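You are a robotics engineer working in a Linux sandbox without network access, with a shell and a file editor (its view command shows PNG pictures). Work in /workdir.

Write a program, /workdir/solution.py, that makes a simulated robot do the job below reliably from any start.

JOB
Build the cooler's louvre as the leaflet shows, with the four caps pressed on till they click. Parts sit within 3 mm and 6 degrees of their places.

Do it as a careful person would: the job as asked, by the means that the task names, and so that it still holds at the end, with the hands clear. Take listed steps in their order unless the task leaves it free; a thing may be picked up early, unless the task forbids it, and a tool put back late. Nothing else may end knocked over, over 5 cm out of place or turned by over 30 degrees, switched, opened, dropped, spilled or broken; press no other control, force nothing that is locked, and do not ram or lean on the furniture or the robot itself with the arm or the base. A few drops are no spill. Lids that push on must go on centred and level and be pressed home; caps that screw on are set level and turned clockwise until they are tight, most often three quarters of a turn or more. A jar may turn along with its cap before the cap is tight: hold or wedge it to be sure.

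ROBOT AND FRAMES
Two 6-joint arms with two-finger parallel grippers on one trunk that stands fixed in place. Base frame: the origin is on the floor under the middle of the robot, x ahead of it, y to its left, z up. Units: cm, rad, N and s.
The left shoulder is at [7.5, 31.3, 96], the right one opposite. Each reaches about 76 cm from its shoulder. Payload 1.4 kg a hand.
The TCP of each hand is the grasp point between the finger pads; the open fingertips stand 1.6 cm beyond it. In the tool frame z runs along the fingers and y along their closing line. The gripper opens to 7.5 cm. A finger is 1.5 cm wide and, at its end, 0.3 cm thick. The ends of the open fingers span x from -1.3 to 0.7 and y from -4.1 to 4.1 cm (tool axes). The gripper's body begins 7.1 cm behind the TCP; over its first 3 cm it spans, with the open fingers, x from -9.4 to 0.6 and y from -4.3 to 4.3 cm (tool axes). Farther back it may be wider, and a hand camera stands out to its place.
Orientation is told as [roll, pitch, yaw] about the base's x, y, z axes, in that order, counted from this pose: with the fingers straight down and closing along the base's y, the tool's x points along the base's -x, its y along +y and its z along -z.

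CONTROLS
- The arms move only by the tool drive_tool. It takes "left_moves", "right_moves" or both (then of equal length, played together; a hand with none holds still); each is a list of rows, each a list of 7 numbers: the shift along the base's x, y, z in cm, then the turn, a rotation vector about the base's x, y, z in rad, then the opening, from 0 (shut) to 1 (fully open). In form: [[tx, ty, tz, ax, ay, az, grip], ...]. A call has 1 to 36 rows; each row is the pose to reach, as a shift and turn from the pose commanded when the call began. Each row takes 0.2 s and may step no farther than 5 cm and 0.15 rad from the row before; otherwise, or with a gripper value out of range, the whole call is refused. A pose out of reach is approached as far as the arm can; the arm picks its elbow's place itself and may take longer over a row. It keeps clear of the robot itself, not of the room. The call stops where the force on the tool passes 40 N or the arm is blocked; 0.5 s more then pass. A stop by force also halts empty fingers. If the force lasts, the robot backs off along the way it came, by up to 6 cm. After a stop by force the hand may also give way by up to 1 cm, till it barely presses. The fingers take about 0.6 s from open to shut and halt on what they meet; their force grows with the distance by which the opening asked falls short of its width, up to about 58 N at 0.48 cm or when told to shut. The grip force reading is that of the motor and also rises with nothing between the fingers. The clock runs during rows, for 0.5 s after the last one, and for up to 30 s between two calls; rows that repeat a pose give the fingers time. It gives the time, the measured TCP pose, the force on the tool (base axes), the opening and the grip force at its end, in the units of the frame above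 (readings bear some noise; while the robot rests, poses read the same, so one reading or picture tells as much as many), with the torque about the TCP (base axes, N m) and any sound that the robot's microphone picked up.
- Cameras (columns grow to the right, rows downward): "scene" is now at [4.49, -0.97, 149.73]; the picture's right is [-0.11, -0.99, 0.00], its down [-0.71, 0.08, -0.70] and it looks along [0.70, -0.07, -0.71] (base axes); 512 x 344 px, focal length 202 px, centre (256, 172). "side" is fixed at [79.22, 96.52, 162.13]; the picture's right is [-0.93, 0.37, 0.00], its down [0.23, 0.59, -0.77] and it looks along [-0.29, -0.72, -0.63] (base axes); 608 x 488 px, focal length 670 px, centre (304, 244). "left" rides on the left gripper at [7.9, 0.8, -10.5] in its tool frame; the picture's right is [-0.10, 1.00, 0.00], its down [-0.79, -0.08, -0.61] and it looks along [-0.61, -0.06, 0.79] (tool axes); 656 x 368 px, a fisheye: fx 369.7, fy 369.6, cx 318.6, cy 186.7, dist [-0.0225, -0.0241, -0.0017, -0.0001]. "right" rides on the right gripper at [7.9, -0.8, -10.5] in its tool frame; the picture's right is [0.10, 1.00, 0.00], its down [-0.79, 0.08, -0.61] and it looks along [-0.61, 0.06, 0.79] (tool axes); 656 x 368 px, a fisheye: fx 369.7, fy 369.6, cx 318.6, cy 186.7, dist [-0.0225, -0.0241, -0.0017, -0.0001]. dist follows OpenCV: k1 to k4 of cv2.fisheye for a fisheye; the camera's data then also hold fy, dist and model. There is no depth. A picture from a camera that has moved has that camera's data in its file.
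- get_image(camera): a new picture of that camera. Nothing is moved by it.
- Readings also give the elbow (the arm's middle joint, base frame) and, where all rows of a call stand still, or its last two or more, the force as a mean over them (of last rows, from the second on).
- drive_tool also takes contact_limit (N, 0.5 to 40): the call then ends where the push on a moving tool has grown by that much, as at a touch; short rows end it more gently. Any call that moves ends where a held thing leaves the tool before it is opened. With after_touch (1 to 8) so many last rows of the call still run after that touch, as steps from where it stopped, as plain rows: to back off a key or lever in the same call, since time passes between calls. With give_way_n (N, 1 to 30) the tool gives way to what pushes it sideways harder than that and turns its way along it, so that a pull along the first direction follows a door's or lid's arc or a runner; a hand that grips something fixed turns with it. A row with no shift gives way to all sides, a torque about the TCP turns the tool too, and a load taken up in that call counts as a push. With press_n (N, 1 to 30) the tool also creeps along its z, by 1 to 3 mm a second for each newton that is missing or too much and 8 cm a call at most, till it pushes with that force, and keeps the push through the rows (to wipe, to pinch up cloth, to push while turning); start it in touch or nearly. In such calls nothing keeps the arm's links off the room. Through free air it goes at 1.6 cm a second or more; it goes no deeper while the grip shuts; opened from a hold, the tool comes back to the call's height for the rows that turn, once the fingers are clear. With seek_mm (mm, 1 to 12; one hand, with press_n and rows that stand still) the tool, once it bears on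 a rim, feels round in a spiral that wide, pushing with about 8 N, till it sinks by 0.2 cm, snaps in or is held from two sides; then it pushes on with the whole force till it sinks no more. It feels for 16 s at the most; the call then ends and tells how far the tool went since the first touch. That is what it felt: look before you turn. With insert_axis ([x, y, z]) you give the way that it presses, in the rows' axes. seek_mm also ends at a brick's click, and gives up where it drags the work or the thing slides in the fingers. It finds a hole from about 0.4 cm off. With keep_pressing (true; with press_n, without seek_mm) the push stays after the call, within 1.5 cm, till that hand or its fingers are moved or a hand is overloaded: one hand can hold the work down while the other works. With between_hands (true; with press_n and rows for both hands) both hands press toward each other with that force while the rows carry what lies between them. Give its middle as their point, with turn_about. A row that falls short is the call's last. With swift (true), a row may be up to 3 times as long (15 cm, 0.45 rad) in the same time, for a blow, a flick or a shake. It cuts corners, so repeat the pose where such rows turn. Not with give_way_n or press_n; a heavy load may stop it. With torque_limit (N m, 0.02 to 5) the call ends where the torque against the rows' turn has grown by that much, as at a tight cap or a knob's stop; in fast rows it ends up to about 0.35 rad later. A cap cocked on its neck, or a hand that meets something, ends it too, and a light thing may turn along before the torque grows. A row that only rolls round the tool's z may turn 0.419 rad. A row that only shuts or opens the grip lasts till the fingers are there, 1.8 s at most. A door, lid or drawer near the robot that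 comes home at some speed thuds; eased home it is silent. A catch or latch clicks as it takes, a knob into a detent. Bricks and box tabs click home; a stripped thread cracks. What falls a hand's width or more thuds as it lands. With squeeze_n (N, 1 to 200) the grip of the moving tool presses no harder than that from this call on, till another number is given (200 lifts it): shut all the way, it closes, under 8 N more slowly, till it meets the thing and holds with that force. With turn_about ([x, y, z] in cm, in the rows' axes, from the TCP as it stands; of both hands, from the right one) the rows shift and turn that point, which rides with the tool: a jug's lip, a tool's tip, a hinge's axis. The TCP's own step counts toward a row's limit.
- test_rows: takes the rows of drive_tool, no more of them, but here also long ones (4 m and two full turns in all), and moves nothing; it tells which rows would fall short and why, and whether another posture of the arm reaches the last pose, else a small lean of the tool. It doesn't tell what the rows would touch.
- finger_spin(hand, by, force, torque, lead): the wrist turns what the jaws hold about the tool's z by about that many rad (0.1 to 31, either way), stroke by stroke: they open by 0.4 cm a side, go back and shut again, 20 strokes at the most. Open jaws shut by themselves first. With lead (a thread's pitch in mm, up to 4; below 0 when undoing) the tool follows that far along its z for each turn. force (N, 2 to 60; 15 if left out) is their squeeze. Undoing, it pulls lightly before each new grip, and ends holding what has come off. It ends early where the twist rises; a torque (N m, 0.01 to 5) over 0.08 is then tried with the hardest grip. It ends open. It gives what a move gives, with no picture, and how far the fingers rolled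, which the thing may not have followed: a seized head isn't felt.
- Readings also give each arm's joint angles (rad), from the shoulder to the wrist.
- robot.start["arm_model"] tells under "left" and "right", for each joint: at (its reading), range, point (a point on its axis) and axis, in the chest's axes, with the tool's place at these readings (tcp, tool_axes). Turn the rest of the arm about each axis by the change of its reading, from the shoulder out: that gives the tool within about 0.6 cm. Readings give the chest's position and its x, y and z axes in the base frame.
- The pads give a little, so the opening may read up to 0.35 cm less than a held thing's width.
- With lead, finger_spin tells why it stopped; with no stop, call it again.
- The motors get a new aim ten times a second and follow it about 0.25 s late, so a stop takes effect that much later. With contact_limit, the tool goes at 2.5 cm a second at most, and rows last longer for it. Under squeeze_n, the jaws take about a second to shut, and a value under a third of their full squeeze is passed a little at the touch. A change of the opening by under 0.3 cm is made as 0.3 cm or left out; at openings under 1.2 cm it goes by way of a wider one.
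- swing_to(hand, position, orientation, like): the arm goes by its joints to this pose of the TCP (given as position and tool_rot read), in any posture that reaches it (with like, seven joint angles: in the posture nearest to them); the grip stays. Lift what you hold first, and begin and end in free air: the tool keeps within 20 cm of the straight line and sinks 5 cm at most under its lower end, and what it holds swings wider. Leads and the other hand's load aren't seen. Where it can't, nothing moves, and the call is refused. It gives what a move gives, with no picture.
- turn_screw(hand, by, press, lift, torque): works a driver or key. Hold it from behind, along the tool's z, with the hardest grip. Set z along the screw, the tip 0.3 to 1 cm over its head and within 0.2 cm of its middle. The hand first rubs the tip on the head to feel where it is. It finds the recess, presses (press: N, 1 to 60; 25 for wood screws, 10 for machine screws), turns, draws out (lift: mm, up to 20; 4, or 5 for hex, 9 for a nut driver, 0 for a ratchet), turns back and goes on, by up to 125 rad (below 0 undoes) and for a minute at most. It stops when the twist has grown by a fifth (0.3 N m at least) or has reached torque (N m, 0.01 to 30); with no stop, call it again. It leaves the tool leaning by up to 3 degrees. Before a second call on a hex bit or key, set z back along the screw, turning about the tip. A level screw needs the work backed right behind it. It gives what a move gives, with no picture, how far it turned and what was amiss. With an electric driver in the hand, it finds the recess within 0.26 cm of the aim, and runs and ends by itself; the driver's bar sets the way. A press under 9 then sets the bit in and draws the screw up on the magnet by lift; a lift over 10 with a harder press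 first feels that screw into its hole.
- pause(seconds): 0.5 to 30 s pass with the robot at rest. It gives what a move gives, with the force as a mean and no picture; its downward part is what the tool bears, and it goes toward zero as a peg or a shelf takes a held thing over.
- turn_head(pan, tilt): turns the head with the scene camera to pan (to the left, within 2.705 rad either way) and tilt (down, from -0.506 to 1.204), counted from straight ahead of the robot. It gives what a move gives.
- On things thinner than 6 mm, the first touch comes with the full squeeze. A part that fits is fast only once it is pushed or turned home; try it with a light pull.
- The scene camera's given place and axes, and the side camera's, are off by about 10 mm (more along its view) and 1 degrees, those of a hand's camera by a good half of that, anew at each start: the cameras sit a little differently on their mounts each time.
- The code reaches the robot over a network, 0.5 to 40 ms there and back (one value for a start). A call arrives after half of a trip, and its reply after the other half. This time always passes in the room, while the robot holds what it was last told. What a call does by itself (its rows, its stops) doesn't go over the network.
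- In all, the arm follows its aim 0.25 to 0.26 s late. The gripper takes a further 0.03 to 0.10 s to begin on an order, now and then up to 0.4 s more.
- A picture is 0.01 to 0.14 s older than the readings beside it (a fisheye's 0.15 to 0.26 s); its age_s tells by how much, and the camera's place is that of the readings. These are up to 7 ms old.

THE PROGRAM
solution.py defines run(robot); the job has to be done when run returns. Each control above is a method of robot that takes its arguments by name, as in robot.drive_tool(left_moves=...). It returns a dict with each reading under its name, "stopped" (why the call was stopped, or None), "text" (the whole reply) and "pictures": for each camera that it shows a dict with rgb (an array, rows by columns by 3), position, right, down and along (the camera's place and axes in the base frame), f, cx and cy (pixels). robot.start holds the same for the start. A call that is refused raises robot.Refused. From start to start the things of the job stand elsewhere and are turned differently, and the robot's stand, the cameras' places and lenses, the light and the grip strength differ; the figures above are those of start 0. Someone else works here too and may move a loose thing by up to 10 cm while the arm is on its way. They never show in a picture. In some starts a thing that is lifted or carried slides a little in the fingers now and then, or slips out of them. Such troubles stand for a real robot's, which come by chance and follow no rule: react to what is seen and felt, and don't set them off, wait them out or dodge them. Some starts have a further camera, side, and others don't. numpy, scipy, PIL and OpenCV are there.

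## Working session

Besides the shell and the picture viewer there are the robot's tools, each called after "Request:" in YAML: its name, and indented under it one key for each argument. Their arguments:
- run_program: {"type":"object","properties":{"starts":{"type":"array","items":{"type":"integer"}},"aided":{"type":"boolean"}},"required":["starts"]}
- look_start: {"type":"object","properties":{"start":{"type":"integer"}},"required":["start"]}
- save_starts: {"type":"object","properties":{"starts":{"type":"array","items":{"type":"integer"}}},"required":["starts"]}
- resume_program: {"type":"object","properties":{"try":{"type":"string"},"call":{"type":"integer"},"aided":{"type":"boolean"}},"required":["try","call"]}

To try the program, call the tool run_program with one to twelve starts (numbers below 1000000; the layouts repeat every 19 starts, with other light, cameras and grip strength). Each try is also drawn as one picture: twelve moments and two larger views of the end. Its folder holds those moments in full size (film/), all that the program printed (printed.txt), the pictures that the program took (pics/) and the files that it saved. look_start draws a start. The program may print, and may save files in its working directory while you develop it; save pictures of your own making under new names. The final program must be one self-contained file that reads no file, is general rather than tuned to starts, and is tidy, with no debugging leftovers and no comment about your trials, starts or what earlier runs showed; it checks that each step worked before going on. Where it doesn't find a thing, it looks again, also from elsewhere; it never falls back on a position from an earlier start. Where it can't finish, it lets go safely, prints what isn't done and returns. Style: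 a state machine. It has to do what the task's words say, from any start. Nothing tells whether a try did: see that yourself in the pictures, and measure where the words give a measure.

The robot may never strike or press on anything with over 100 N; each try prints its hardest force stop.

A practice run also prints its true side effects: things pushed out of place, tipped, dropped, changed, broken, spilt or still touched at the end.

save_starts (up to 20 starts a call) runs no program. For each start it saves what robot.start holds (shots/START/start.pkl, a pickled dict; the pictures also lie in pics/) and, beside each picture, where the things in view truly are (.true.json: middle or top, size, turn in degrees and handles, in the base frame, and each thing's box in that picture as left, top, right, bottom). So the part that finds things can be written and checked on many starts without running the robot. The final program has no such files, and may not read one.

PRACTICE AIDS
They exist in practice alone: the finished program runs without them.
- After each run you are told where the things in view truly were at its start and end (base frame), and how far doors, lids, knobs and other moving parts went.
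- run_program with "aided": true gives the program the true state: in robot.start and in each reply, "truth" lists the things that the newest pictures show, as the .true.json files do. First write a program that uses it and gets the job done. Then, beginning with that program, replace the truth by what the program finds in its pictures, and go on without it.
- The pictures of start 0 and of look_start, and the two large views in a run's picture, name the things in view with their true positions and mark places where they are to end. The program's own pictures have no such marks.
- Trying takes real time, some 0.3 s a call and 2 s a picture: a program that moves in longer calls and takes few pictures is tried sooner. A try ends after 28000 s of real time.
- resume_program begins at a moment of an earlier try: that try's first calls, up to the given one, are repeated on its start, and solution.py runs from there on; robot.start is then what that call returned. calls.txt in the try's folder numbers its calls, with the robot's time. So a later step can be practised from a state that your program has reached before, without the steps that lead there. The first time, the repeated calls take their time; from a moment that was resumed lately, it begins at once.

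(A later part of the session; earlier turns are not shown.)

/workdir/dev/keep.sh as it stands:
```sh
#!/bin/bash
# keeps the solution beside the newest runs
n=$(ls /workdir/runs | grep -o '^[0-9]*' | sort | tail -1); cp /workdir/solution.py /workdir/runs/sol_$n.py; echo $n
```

```bash
cd /workdir && tail -32 runs/015_start46/notes.txt | cut -c1-220; echo; tail -30 runs/015_start47/notes.txt | cut -c1-220
```

```text
[279] LEFT vane [ 0.17  0.02 -0.02 -0.   -0.06 -0.01]
[279] STATE choose
[279] MOVE link bar right 1.68 lean 0 tilt 40.00 [ 45.44 -27.37] [51.7   6.27] True
[279] STATE take
[281]   look r:F0.71/662 t0.84/295 c0.96 x [-0.36  0.37 -0.07 -0.04 -0.09 -0.07]
[281] take right link bar [-0.12 -0.49 -2.64 -0.01  0.01  0.  ]
[282] home 1 [0.08 0.06 0.02]
[283]   look r:F0.66/470 t0.75/499 c0.83 x [ 0.17  0.02  0.16 -0.01  0.12 -0.04]
[283] take right link bar [ 0.05  0.11  0.21  0.   -0.    0.  ]
[284] down [-0.08  0.07 -0.12  0.01 -0.   -0.  ] [ 0.6 -0.4  0.2]
[285] shut 1.92 27.50 [-0.06  0.03 -0.07  0.    0.   -0.  ]
[286] STATE carry
[290]   look r:F0.86/209 t0.71/474 l:F0.80/700 t0.87/411 c0.90 x [ 0.25  0.2  -0.09 -0.01  0.19 -0.16 -0.03  0.02 -0.  ]
[290] STATE set_in
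[296] home 6 [0.02 0.03 0.02]
[298]   look r:F0.83/501 t0.79/360 l:F0.81/700 t0.90/323 c0.71 x [-0.06  0.06  0.06  0.    0.   -0.02  0.06  0.05 -0.01]
[298] line link bar [ 0.04  0.08 -0.   -0.   -0.    0.  ] [-0.3 -0.5 -0.5]
[302] home 4 [0.05 0.02 0.06]
[304]   look r:F0.82/513 t0.78/359 l:F0.79/700 t0.88/315 c0.73 x [-0.01 -0.   -0.01  0.01 -0.   -0.01 -0.    0.    0.  ]
[304] line link bar [ 0.01 -0.03  0.05 -0.   -0.   -0.  ] [-0.2  0.2  0.7]
[305] lower 0.20 [-0.03 -0.06  0.08 -0.   -0.   -0.  ] [-1.1 -1.5 -0.1]
[306] lower 0.00 [-0.08  0.02  0.04  0.   -0.   -0.  ] [-0.6 -1.2 -0.1]
[308]   look r:F0.85/540 t0.80/273 l:F0.82/700 t0.84/229 c0.43 x [-0.   -0.05  0.   -0.    0.01  0.02 -0.01 -0.02 -0.  ]
[308] IN [-0.06  0.    0.04 -0.01 -0.   -0.  ] [-0.6 -1.2 -0.1]
[308] STATE release
[312]   look r:F0.78/625 t0.84/273 l:F0.82/700 t0.86/258 c0.40 x [ 0.08  0.08 -0.01 -0.02  0.01 -0.   -0.08 -0.04 -0.1 ]
[312] TROUBLE the link bar is not where it was put
[313] STATE search
[332] found [8, 2, 1, 4]
[332] STATE choose
[332] STATE finish
[332] cpu 64.89

[244] LEFT vane [-0.03 -0.09 -0.06 -0.   -0.   -0.  ]
[244] STATE choose
[244] MOVE link bar right 1.82 lean 0 tilt 40.00 [ 44.22 -21.93] [54.72  7.52] True
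[244] STATE take
[246]   look r:F0.73/677 t0.82/342 c0.96 x [ 0.13  0.42 -0.02 -0.03 -0.02 -0.07]
[246] take right link bar [ 0.1  -0.4  -2.35 -0.02  0.   -0.02]
[247] home 1 [0.05 0.06 0.1 ]
[248]   look r:F0.71/567 t0.73/494 c0.75 x [-0.05  0.1  -0.05 -0.16  0.19 -0.09]
[248] take right link bar [ 0.1   0.03 -0.07  0.01  0.    0.01]
[249] down [ 0.02 -0.02  0.11  0.01  0.    0.  ] [-0.3 -0.7  1. ]
[250] shut 1.92 30.80 [ 0.13 -0.03  0.23  0.01 -0.   -0.  ]
[251] STATE carry
[255]   look r:F0.84/231 t0.73/468 l:F0.82/700 t0.86/431 c0.86 x [ 0.21  0.48 -0.41  0.01  0.38 -0.12 -0.01 -0.01 -0.01]
[255] STATE set_in
[258] home 3 [0.02 0.03 0.12]
[260]   look r:F0.85/541 t0.82/349 l:F0.79/700 t0.85/316 c0.48 x [ 0.03 -0.    0.03  0.03 -0.    0.01  0.02  0.01 -0.01]
[260] line link bar [ 0.05 -0.04  0.04 -0.01 -0.    0.  ] [-0.7  0.2 -0.4]
[261] home 1 [0.02 0.02 0.12]
[263]   look r:F0.87/537 t0.83/363 l:F0.80/700 t0.87/339 c0.48 x [-0.01 -0.05  0.   -0.    0.03 -0.01 -0.05  0.03 -0.01]
[263] line link bar [-0.02  0.03  0.09  0.01  0.   -0.  ] [-0.5  0.3 -0.5]
[264] lower 0.24 [ 0.08 -0.04  0.28  0.   -0.01  0.  ] [-1.5  0.1  0.1]
[265] lower 0.00 [ 0.03 -0.02  0.09  0.   -0.01  0.  ] [-0.4 -0.9  0.5]
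[267]   look r:F0.88/618 t0.86/270 l:F0.80/700 t0.87/238 c0.16 x [ 0.01 -0.    0.02  0.02 -0.    0.03  0.   -0.04  0.01]
[269]   look r:F0.89/618 t0.85/271 l:F0.80/700 t0.89/236 c0.16 x [ 0.01 -0.    0.02  0.02 -0.01  0.04  0.02 -0.03  0.01]
[269] TROUBLE the link bar does not show in the fingers
[270] STATE search
[307] found [8, 2, 0, 4]
[307] STATE choose
[307] STATE finish
[307] cpu 63.66
```

```bash
cd /workdir && ls runs/005_start3 runs/005_start3/* | head -20; ls runs/014_start3 | grep -v look; grep -n "TROUBLE" -B8 runs/015_start52/notes.txt | cut -c1-200 | head -70
```

```text
runs/005_start3/calls.txt
runs/005_start3/film.png
runs/005_start3/log.pkl
runs/005_start3/printed.txt
runs/005_start3/solution.py

runs/005_start3:
calls.txt
film.png
log.pkl
printed.txt
solution.py
calls.txt
film.png
log.pkl
notes.txt
printed.txt
snaps.pkl
solution.py
16-[50] home 2 [0.01 0.02 0.13]
17-[52]   look l:F0.77/700 t0.83/99 r:F0.77/558 t0.84/191 c0.88 x [ 0.06 -0.01 -0.01  0.02 -0.02  0.06  0.    0.02 -0.01]
18-[52] line vane [ 0.   -0.05  0.09  0.    0.   -0.  ] [-0.2 -0.2  0.9]
19-[53] lower 1.84 [ 0.02 -0.03  1.81  0.    0.    0.  ] [-2.1  1.4  0.4]
20-[54] lower 0.89 [ 0.04 -0.04  0.85 -0.    0.    0.  ] [ 0.3  0.4 -1. ]
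21-[55] lower 0.00 [ 0.05  0.01  0.01  0.   -0.    0.  ] [0.9 0.4 0.2]
22-[57]   look l:F0.71/700 t0.79/68 r:F0.75/470 t0.82/83 c0.13 x [ 0.02  0.02 -0.04  0.09  0.06  0.12  0.   -0.02 -0.05]
23-[59]   look l:F0.73/700 t0.90/64 r:F0.76/477 t0.82/90 c0.12 x [ 0.03  0.03 -0.    0.17  0.08  0.14  0.   -0.   -0.03]
24:[59] TROUBLE the vane does not show in the fingers
--
40-[111] home 3 [0.   0.04 0.11]
41-[113]   look l:F0.71/700 t0.70/131 r:F0.75/700 t0.89/181 c0.90 x [-0.02 -0.    0.02  0.01  0.04 -0.02 -0.   -0.03  0.  ]
42-[113] line vane [-0.04 -0.01 -0.1  -0.   -0.    0.01] [-0.2  1.1  0.4]
43-[114] lower 1.65 [ 0.09  0.05  1.83  0.   -0.    0.  ] [-0.4 -0.5  0.4]
44-[115] lower 0.70 [ 0.07  0.05  0.77  0.   -0.    0.01] [ 0.2 -0.1  0.1]
45-[116] lower 0.00 [ 0.06  0.06  0.07  0.   -0.    0.01] [0.6 0.1 0.3]
46-[118]   look l:F0.67/700 t0.63/57 r:F0.75/678 t0.79/68 c0.37 x [-0.04  0.05 -0.06  0.02  0.01  0.05  0.09 -0.   -0.05]
47-[120]   look l:F0.65/700 t0.66/51 r:F0.75/677 t0.84/69 c0.36 x [-0.03  0.04 -0.06  0.03 -0.    0.06  0.12  0.02 -0.06]
48:[120] TROUBLE the vane does not show in the fingers
```

View /workdir/runs/015_start47/look0267.jpg

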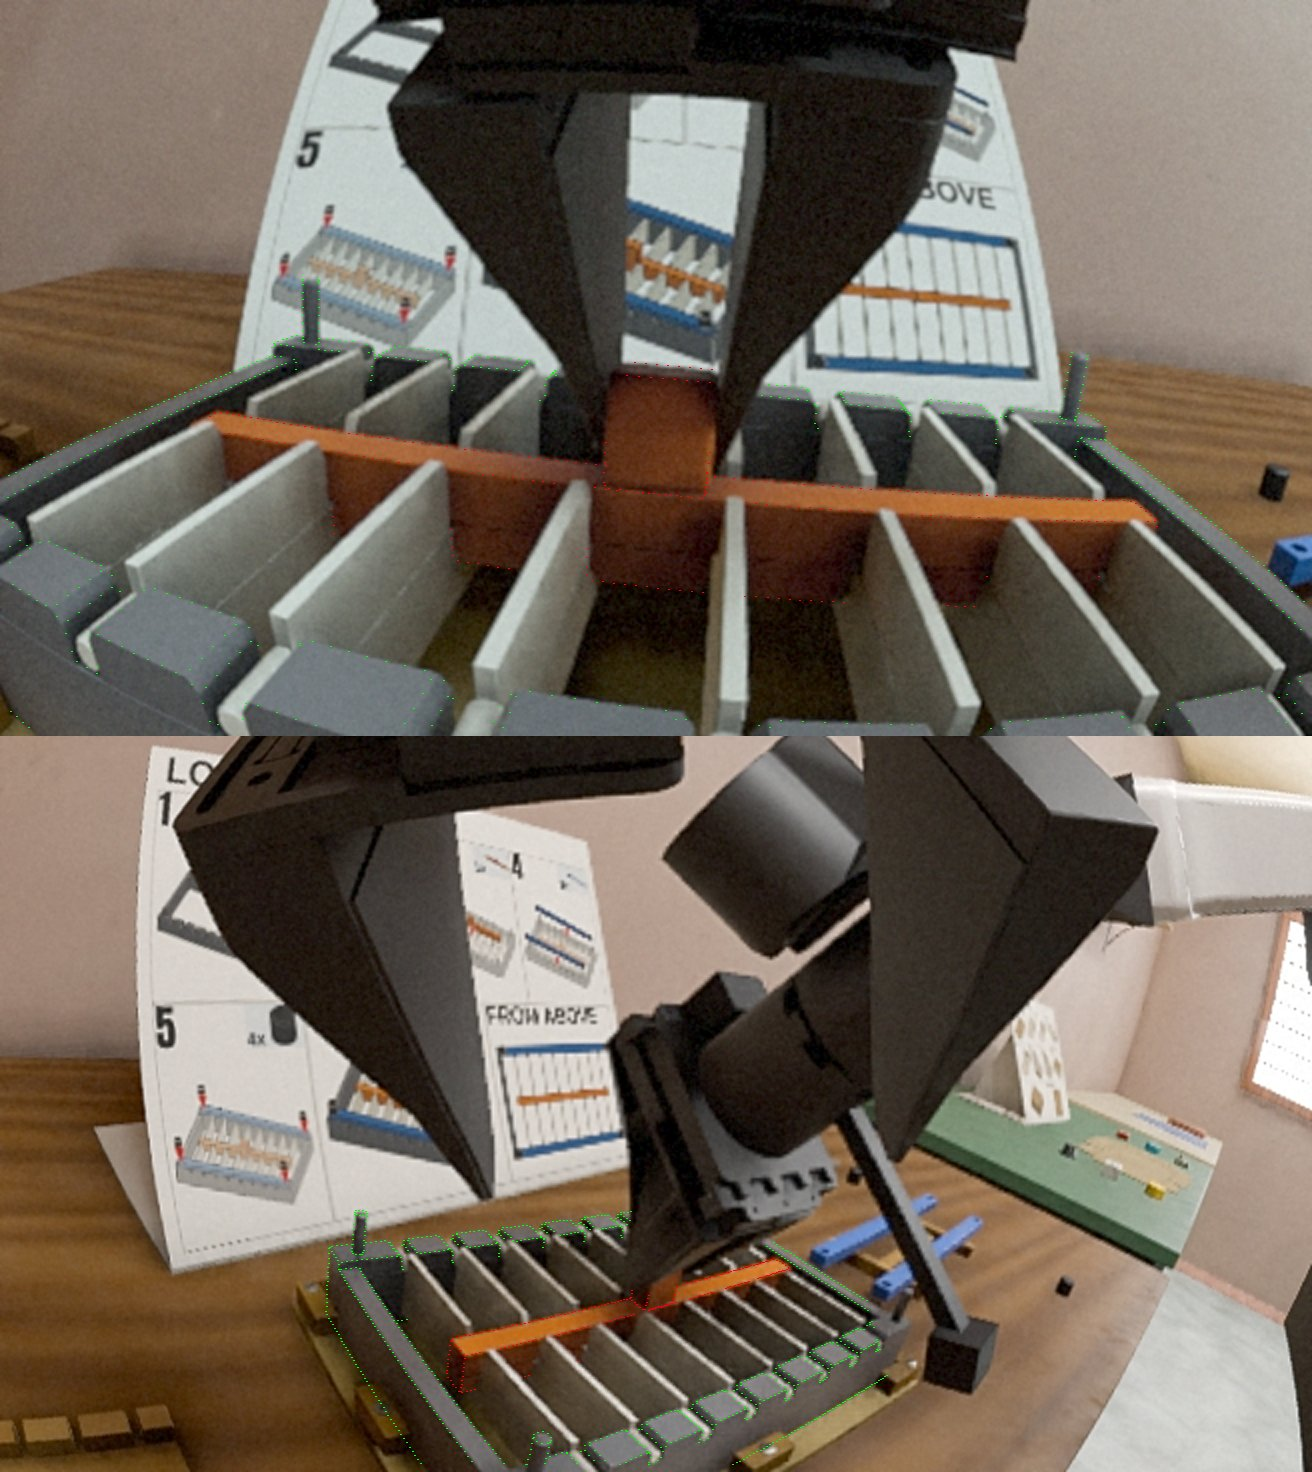

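```bash
cd /workdir && dev/keep.sh; grep -n "MOVE keeper" runs/015_start50/notes.txt; awk '/MOVE keeper/{f=1} f' runs/015_start50/notes.txt | cut -c1-170 | head -90
```

```text
015
241:[257] MOVE keeper strip right 4.24 lean -35 tilt 8.18 [ 50.71 -35.72] [63.88 -0.06] True
270:[294] MOVE keeper strip right 1.87 lean 0 tilt 20.00 [ 56.04 -36.87] [48.88  0.23] True
359:[406] MOVE keeper strip left 2.18 lean 0 tilt 20.00 [48.99 -0.17] [48.88  0.23] True
[257] MOVE keeper strip right 4.24 lean -35 tilt 8.18 [ 50.71 -35.72] [63.88 -0.06] True
[257] STATE take
[259]   look r:F0.00/0 t0.95/308 c1.00 x [-0.1   0.04  0.01 -0.17 -0.06  0.  ]
[259] take right keeper strip [-0.14 -0.27 -2.58 -0.    0.01 -0.  ]
[261] home 2 [0.01 0.01 0.11]
[262]   look r:F0.00/0 t0.94/444 c1.00 x [-0.02  0.02 -0.03 -0.03 -0.06 -0.  ]
[262] take right keeper strip [ 0.09 -0.06  0.1  -0.   -0.   -0.  ]
[263] down [ 0.01 -0.02 -0.04  0.    0.    0.  ] [0.  0.  0.4]
[264] shut 1.62 27.00 [-0.03  0.02  0.05  0.01  0.   -0.  ]
[265] STATE carry
[269]   look r:F0.77/219 t0.86/344 l:F0.78/700 t0.95/307 c0.91 x [ 0.03 -0.12 -0.05  0.16 -0.02 -0.04  0.11  0.   -0.03]
[269] STATE set_in
[275] home 6 [0.04 0.01 0.1 ]
[277]   look r:F0.78/143 t0.87/345 l:F0.78/611 t0.94/303 c0.92 x [ 0.05  0.09 -0.01 -0.09 -0.03 -0.02  0.08  0.02  0.05]
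[277] line keeper strip [ 0.05  0.13 -0.1   0.    0.   -0.01] [ 0.  -0.4 -0.1]
[279] home 2 [0.04 0.04 0.16]
[281]   look r:F0.75/160 t0.83/344 l:F0.78/614 t0.95/314 c0.90 x [ 0.01 -0.02  0.05 -0.02 -0.   -0.   -0.05  0.01  0.01]
[281] line keeper strip [-0.09 -0.03 -0.13  0.   -0.    0.  ] [-0.6 -0.8 -1.1]
[284] home 3 [0.03 0.02 0.1 ]
[286]   look r:F0.78/160 t0.84/345 l:F0.76/635 t0.95/309 c0.91 x [-0.01  0.02 -0.02 -0.02 -0.01  0.01  0.03 -0.   -0.01]
[286] line keeper strip [0.01 0.02 0.07 0.   0.   0.  ] [ 0.1 -0.5  0.8]
[287] lower 0.52 [-0.05  0.05  0.34  0.    0.    0.  ] [-0.2 -0.6  0.1]
[288] lower 0.00 [-0.02  0.01  0.05 -0.    0.    0.  ] [-0.8  0.7 -0.6]
[290]   look r:F0.70/135 t0.84/344 l:F0.78/543 t0.75/314 c0.90 x [-0.03 -0.02 -0.03  0.03  0.   -0.   -0.    0.01  0.04]
[290] IN [ 0.    0.02  1.23 -0.02  0.    0.  ] [-0.8  0.7 -0.6]
[290] STATE release
[294]   look r:F0.65/117 t0.85/315 l:F0.76/532 t0.91/640 c1.00 x [-0.33  0.04  0.15  0.06  0.08  0.13 -0.05  0.02  0.04]
[294] LEFT keeper strip [-0.05  0.02  0.04 -0.01 -0.    0.  ]
[294] STATE choose
[294] MOVE keeper strip right 1.87 lean 0 tilt 20.00 [ 56.04 -36.87] [48.88  0.23] True
[294] STATE take
[296]   look r:F0.72/111 t0.97/431 c1.00 x [-0.33 -0.01  0.01  0.01  0.07  0.  ]
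[296] take right keeper strip [-0.28 -0.3  -2.88  0.    0.02  0.  ]
[298] home 2 [0.01 0.03 0.02]
[299]   look r:F0.79/96 t0.95/478 c1.00 x [-0.12 -0.02 -0.02 -0.01 -0.01  0.01]
[299] take right keeper strip [-0.04 -0.08 -0.03  0.01  0.01  0.  ]
[300] down [ 0.08 -0.07  0.02  0.   -0.   -0.  ] [-1.2  0.6  1.3]
[301] shut 1.33 26.40 [ 0.08 -0.05  0.14  0.   -0.   -0.01]
[302] STATE carry
[306]   look r:F0.42/133 t0.90/148 l:F0.74/700 t0.94/650 c1.00 x [-0.06 -0.38 -0.04  0.03 -0.28  0.12  0.08  0.02 -0.23]
[306] STATE set_in
[309] home 3 [0.04 0.04 0.09]
[311]   look r:F0.39/200 t0.86/144 l:F0.71/700 t0.91/646 c0.99 x [-0.08  0.12 -0.29 -0.   -0.   -0.03 -0.09  0.07 -0.27]
[311] line keeper strip [-0.1   0.15  0.1   0.01  0.01 -0.02] [ 0.8 -0.7  0.3]
[312] home 1 [0.03 0.01 0.03]
[314]   look r:F0.49/129 t0.92/230 l:F0.71/700 t0.96/631 c0.99 x [ 0.18 -0.27  0.29 -0.09  0.06 -0.05  0.1  -0.02  0.03]
[314] line keeper strip [ 0.03 -0.28 -0.27  0.   -0.01  0.01] [0.2 0.  0.4]
[315] home 1 [0.04 0.02 0.08]
[317]   look r:F0.43/188 t0.90/231 l:F0.71/700 t0.95/637 c0.99 x [ 0.05  0.02  0.03  0.08 -0.05  0.11 -0.   -0.    0.02]
[317] line keeper strip [-0.05  0.04 -0.07  0.    0.    0.  ] [ 0.4 -0.7  0. ]
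[318] lower 0.98 [ 0.05 -0.07  1.33 -0.    0.    0.  ] [ 0.6 -1.7  2.2]
[319] lower 0.03 [-0.01 -0.13  1.03 -0.01 -0.    0.  ] [ 1.1 -2.1  3. ]
[321]   look r:F0.49/178 t0.93/232 l:F0.67/700 t0.95/635 c1.00 x [-0.05  0.17 -0.15 -0.01 -0.02 -0.06  0.11  0.    0.01]
[321] HELD UP [ 0.06  0.05  1.69  0.   -0.02  0.01] [ 1.1 -2.1  3. ]
[322] home 1 [0.03 0.04 0.08]
[324]   look r:F0.50/185 t0.92/233 l:F0.71/700 t0.96/637 c1.00 x [ 0.14  0.03  0.03  0.05 -0.01  0.03  0.13 -0.   -0.02]
[324] line keeper strip [-0.02  0.05 -0.14 -0.   -0.    0.01] [-1.3  0.5  0. ]
[325] home 1 [0.02 0.04 0.03]
[327]   look r:F0.49/187 t0.93/233 l:F0.72/700 t0.94/629 c1.00 x [ 0.09  0.03 -0.05 -0.02 -0.01 -0.    0.09 -0.    0.05]
[327] line keeper strip [ 0.02  0.05  0.08  0.   -0.    0.  ] [0.  0.2 0.8]
[330] home 3 [0.04 0.03 0.12]
[332]   look r:F0.50/167 t0.93/235 l:F0.70/700 t0.95/634 c0.97 x [ 0.1   0.17 -0.15  0.03  0.07 -0.1   0.27 -0.    0.  ]
[332] line keeper strip [ 0.09  0.22  0.    0.   -0.    0.  ] [-0.4  1.1  0. ]
[333] home 1 [0.04 0.02 0.02]
[335]   look r:F0.40/147 t0.84/233 l:F0.74/700 t0.91/668 c1.00 x [-0.52  0.12  0.17 -0.06 -0.09  0.15  0.08 -0.    0.02]
[335] line keeper strip [ 0.63  0.05  0.05 -0.01  0.02 -0.04] [ 0.6 -0.5 -0.8]
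[336] lower 1.10 [ 0.3  -0.01  1.7  -0.01  0.   -0.  ] [0.6 0.7 6.5]
[338]   look r:F0.47/155 t0.96/234 l:F0.69/700 t0.91/665 c0.98 x [-0.26  0.21  0.03 -0.01 -0.05 -0.06  0.09  0.    0.02]
[338] HELD UP [ 0.61  0.18  2.26 -0.01  0.02 -0.01] [0.6 0.7 6.5]
[339] home 1 [0.01 0.   0.15]
[341]   look r:F0.49/125 t0.93/235 l:F0.74/700 t0.91/636 c0.97 x [ 0.13 -0.01 -0.04  0.04  0.01 -0.01  0.12 -0.    0.02]
[341] line keeper strip [-0.03 -0.04  0.11 -0.    0.   -0.01] [-0.3 -0.5  0.7]
[343] home 2 [0.04 0.01 0.05]
[345]   look r:F0.50/163 t0.93/236 l:F0.73/700 t0.87/643 c0.96 x [-0.03  0.35 -0.21  0.   -0.03 -0.02  0.02  0.   -0.01]
[345] line keeper strip [-0.02  0.32  0.21  0.    0.01 -0.01] [ 0.2  0.2 -0.6]
[348] home 3 [0.02 0.04 0.01]
[350]   look r:F0.52/158 t0.95/236 l:F0.74/700 t0.89/635 c0.97 x [-0.    0.13 -0.08  0.03 -0.01  0.05  0.03  0.   -0.  ]
[350] line keeper strip [-0.04  0.13  0.07  0.01  0.   -0.01] [-0.1 -0.3 -1.1]
[351] home 1 [0.02 0.01 0.12]
[353]   look r:F0.75/125 t0.95/241 l:F0.74/700 t0.89/651 c0.97 x [ 0.03 -0.13 -0.06  0.    0.05  0.01  0.7   0.01 -0.1 ]
[353] line keeper strip [ 0.65 -0.07 -0.13  0.01  0.   -0.  ] [0.3 0.  0.7]
[354] lower 0.92 [0.1  0.17 0.43 0.   0.01 0.  ] [0.7 0.  0.1]
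[355] lower 0.00 [0.05 0.16 0.27 0.   0.01 0.  ] [0.6 1.1 2.4]
[357]   look r:F0.63/168 t0.93/241 l:F0.68/641 t0.83/659 c0.99 x [-0.32 -0.09  0.19 -0.06 -0.05  0.16 -0.13  0.   -0.03]
[357] IN [0.26 0.08 0.66 0.   0.04 0.  ] [0.6 1.1 2.4]
[362] home 5 [0.01 0.04 0.05]
[364]   look r:F0.68/155 t0.95/239 l:F0.73/700 t0.85/628 c0.97 x [ 0.01  0.06  0.02  0.02  0.09 -0.17 -0.12 -0.01  0.04]
[364] line keeper strip [-0.13  0.06  0.09 -0.   -0.01 -0.01] [ 0.  -0.4 -0.3]
[367] home 3 [0.05 0.   0.02]
[369]   look r:F0.75/122 t0.95/241 l:F0.75/700 t0.88/633 c0.97 x [ 0.06 -0.07 -0.06  0.03  0.04 -0.04 -0.08 -0.   -0.  ]
```

View /workdir/runs/015_start50/look0327.jpg

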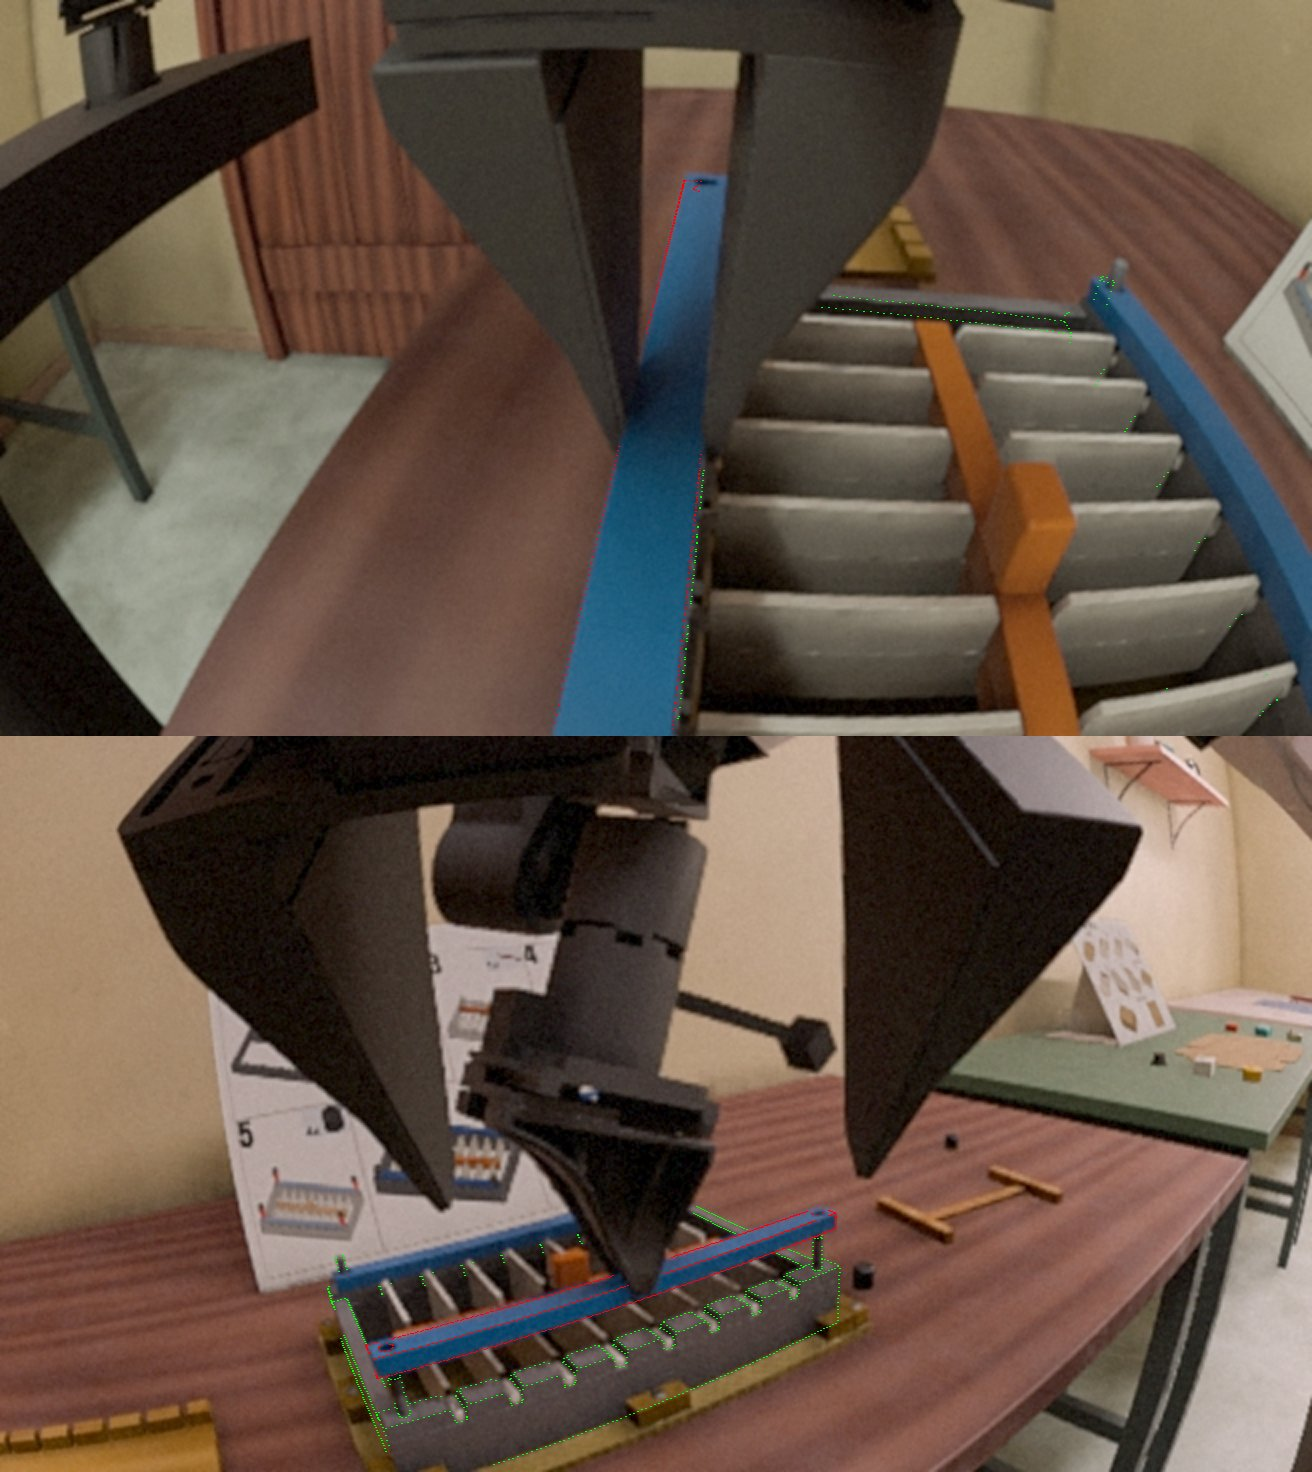

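```bash
cd /workdir && awk '/MOVE keeper/{f=1} f' runs/015_start50/notes.txt | cut -c1-170 | sed -n 91,130p
```

```text
[369] line keeper strip [-0.16 -0.11  0.04 -0.01 -0.    0.  ] [-1.1  0.4  0.4]
[375] home 6 [0.03 0.03 0.07]
[377]   look r:F0.62/183 t0.96/239 l:F0.74/700 t0.90/633 c0.97 x [-0.01  0.02  0.02 -0.03  0.02  0.01 -0.01  0.    0.02]
[377] line keeper strip [-0.03  0.04  0.03  0.01  0.   -0.  ] [ 0.  -0.3 -0.8]
[378] lower 1.08 [-0.03  0.03  0.79  0.    0.    0.  ] [ 1.1  0.1 -0.4]
[379] lower 0.13 [ 0.01 -0.09  0.45 -0.01  0.   -0.  ] [0.7 0.8 2.6]
[380] lower 0.00 [ 0.01 -0.07  0.44 -0.01  0.    0.  ] [0.2 0.2 1.4]
[382]   look r:F0.50/116 t0.83/239 l:F0.68/700 t0.83/627 c0.97 x [ 0.41 -0.18  0.04  0.1  -0.03  0.01  0.05 -0.04  0.1 ]
[382] HELD UP [-0.24 -0.31  0.87 -0.03  0.    0.02] [0.2 0.2 1.4]
[383] home 1 [0.04 0.03 0.07]
[385]   look r:F0.60/190 t0.95/239 l:F0.74/700 t0.89/630 c0.95 x [-0.06  0.12 -0.2  -0.07  0.02 -0.04  0.04  0.04 -0.13]
[385] line keeper strip [ 0.04  0.16  0.01  0.02 -0.01 -0.  ] [ 0.5  0.  -1. ]
[390] home 5 [0.05 0.02 0.04]
[392]   look r:F0.63/125 t0.96/239 l:F0.74/700 t0.90/636 c0.95 x [-0.01 -0.07  0.04 -0.07  0.02  0.01  0.    0.    0.01]
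[392] line keeper strip [ 0.01 -0.06 -0.   -0.01 -0.    0.  ] [-0.1 -0.6  0.9]
[395] home 3 [0.03 0.01 0.06]
[397]   look r:F0.59/182 t0.93/240 l:F0.74/700 t0.89/636 c0.97 x [-0.08 -0.03  0.09 -0.05 -0.01  0.06 -0.13  0.   -0.02]
[397] line keeper strip [-0.03 -0.01 -0.03  0.    0.    0.  ] [ 0.3 -0.4 -0.2]
[398] lower 1.02 [-0.03 -0.01  0.98  0.    0.    0.  ] [0.9 0.3 0. ]
[399] lower 0.07 [ 0.   -0.02  0.29  0.    0.    0.  ] [-1.4  0.3  0.9]
[400] lower 0.00 [-0.02 -0.05  0.28  0.    0.    0.  ] [0.9 0.5 1.4]
[402]   look r:F0.66/144 t0.94/241 l:F0.67/675 t0.85/639 c0.97 x [ 0.19 -0.1  -0.08  0.12  0.02 -0.02  0.01  0.    0.01]
[402] IN [-0.21 -0.03  0.81  0.02 -0.    0.01] [0.9 0.5 1.4]
[402] STATE release
[406]   look r:F0.40/153 t0.92/448 l:F0.68/659 t0.78/662 c1.00 x [-0.01  0.07 -0.   -0.12  0.03 -0.03 -0.4  -0.11  0.4 ]
[406] LEFT keeper strip [-0.4  -0.11  0.4  -0.01  0.04  0.01]
[406] TROUBLE the keeper strip does not sit in its seat
[406] STATE choose
[406] MOVE keeper strip left 2.18 lean 0 tilt 20.00 [48.99 -0.17] [48.88  0.23] True
[406] STATE take
[409]   look l:F0.64/201 t0.72/431 c0.49 x [ 0.48  0.02 -0.79 -0.18 -0.13 -0.03]
[409] take left keeper strip [-0.2  -0.53 -3.31  0.    0.02  0.04]
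[410] home 1 [0.03 0.01 0.06]
[411]   look l:F0.66/190 t0.69/318 c0.21 x [ 0.09  0.06  0.05 -0.17  0.04 -0.01]
[411] TROUBLE the keeper strip is not where it was
[412] STATE search
[448] found [8, 1, 1, 4]
[448] STATE choose
[448] STATE finish
[448] cpu 87.72
```

```bash
cd /workdir && python3 -c "
import cv2,numpy as np
ims=[cv2.imread(f'runs/015_start50/look{n:04d}.jpg') for n in (321,357,402,406)]
c=[im[1150:1472,280:940] for im in ims]
cv2.imwrite('/tmp/m.png',np.vstack([np.hstack(c[:2]),np.hstack(c[2:])]))"
```

```text
(no output)
```

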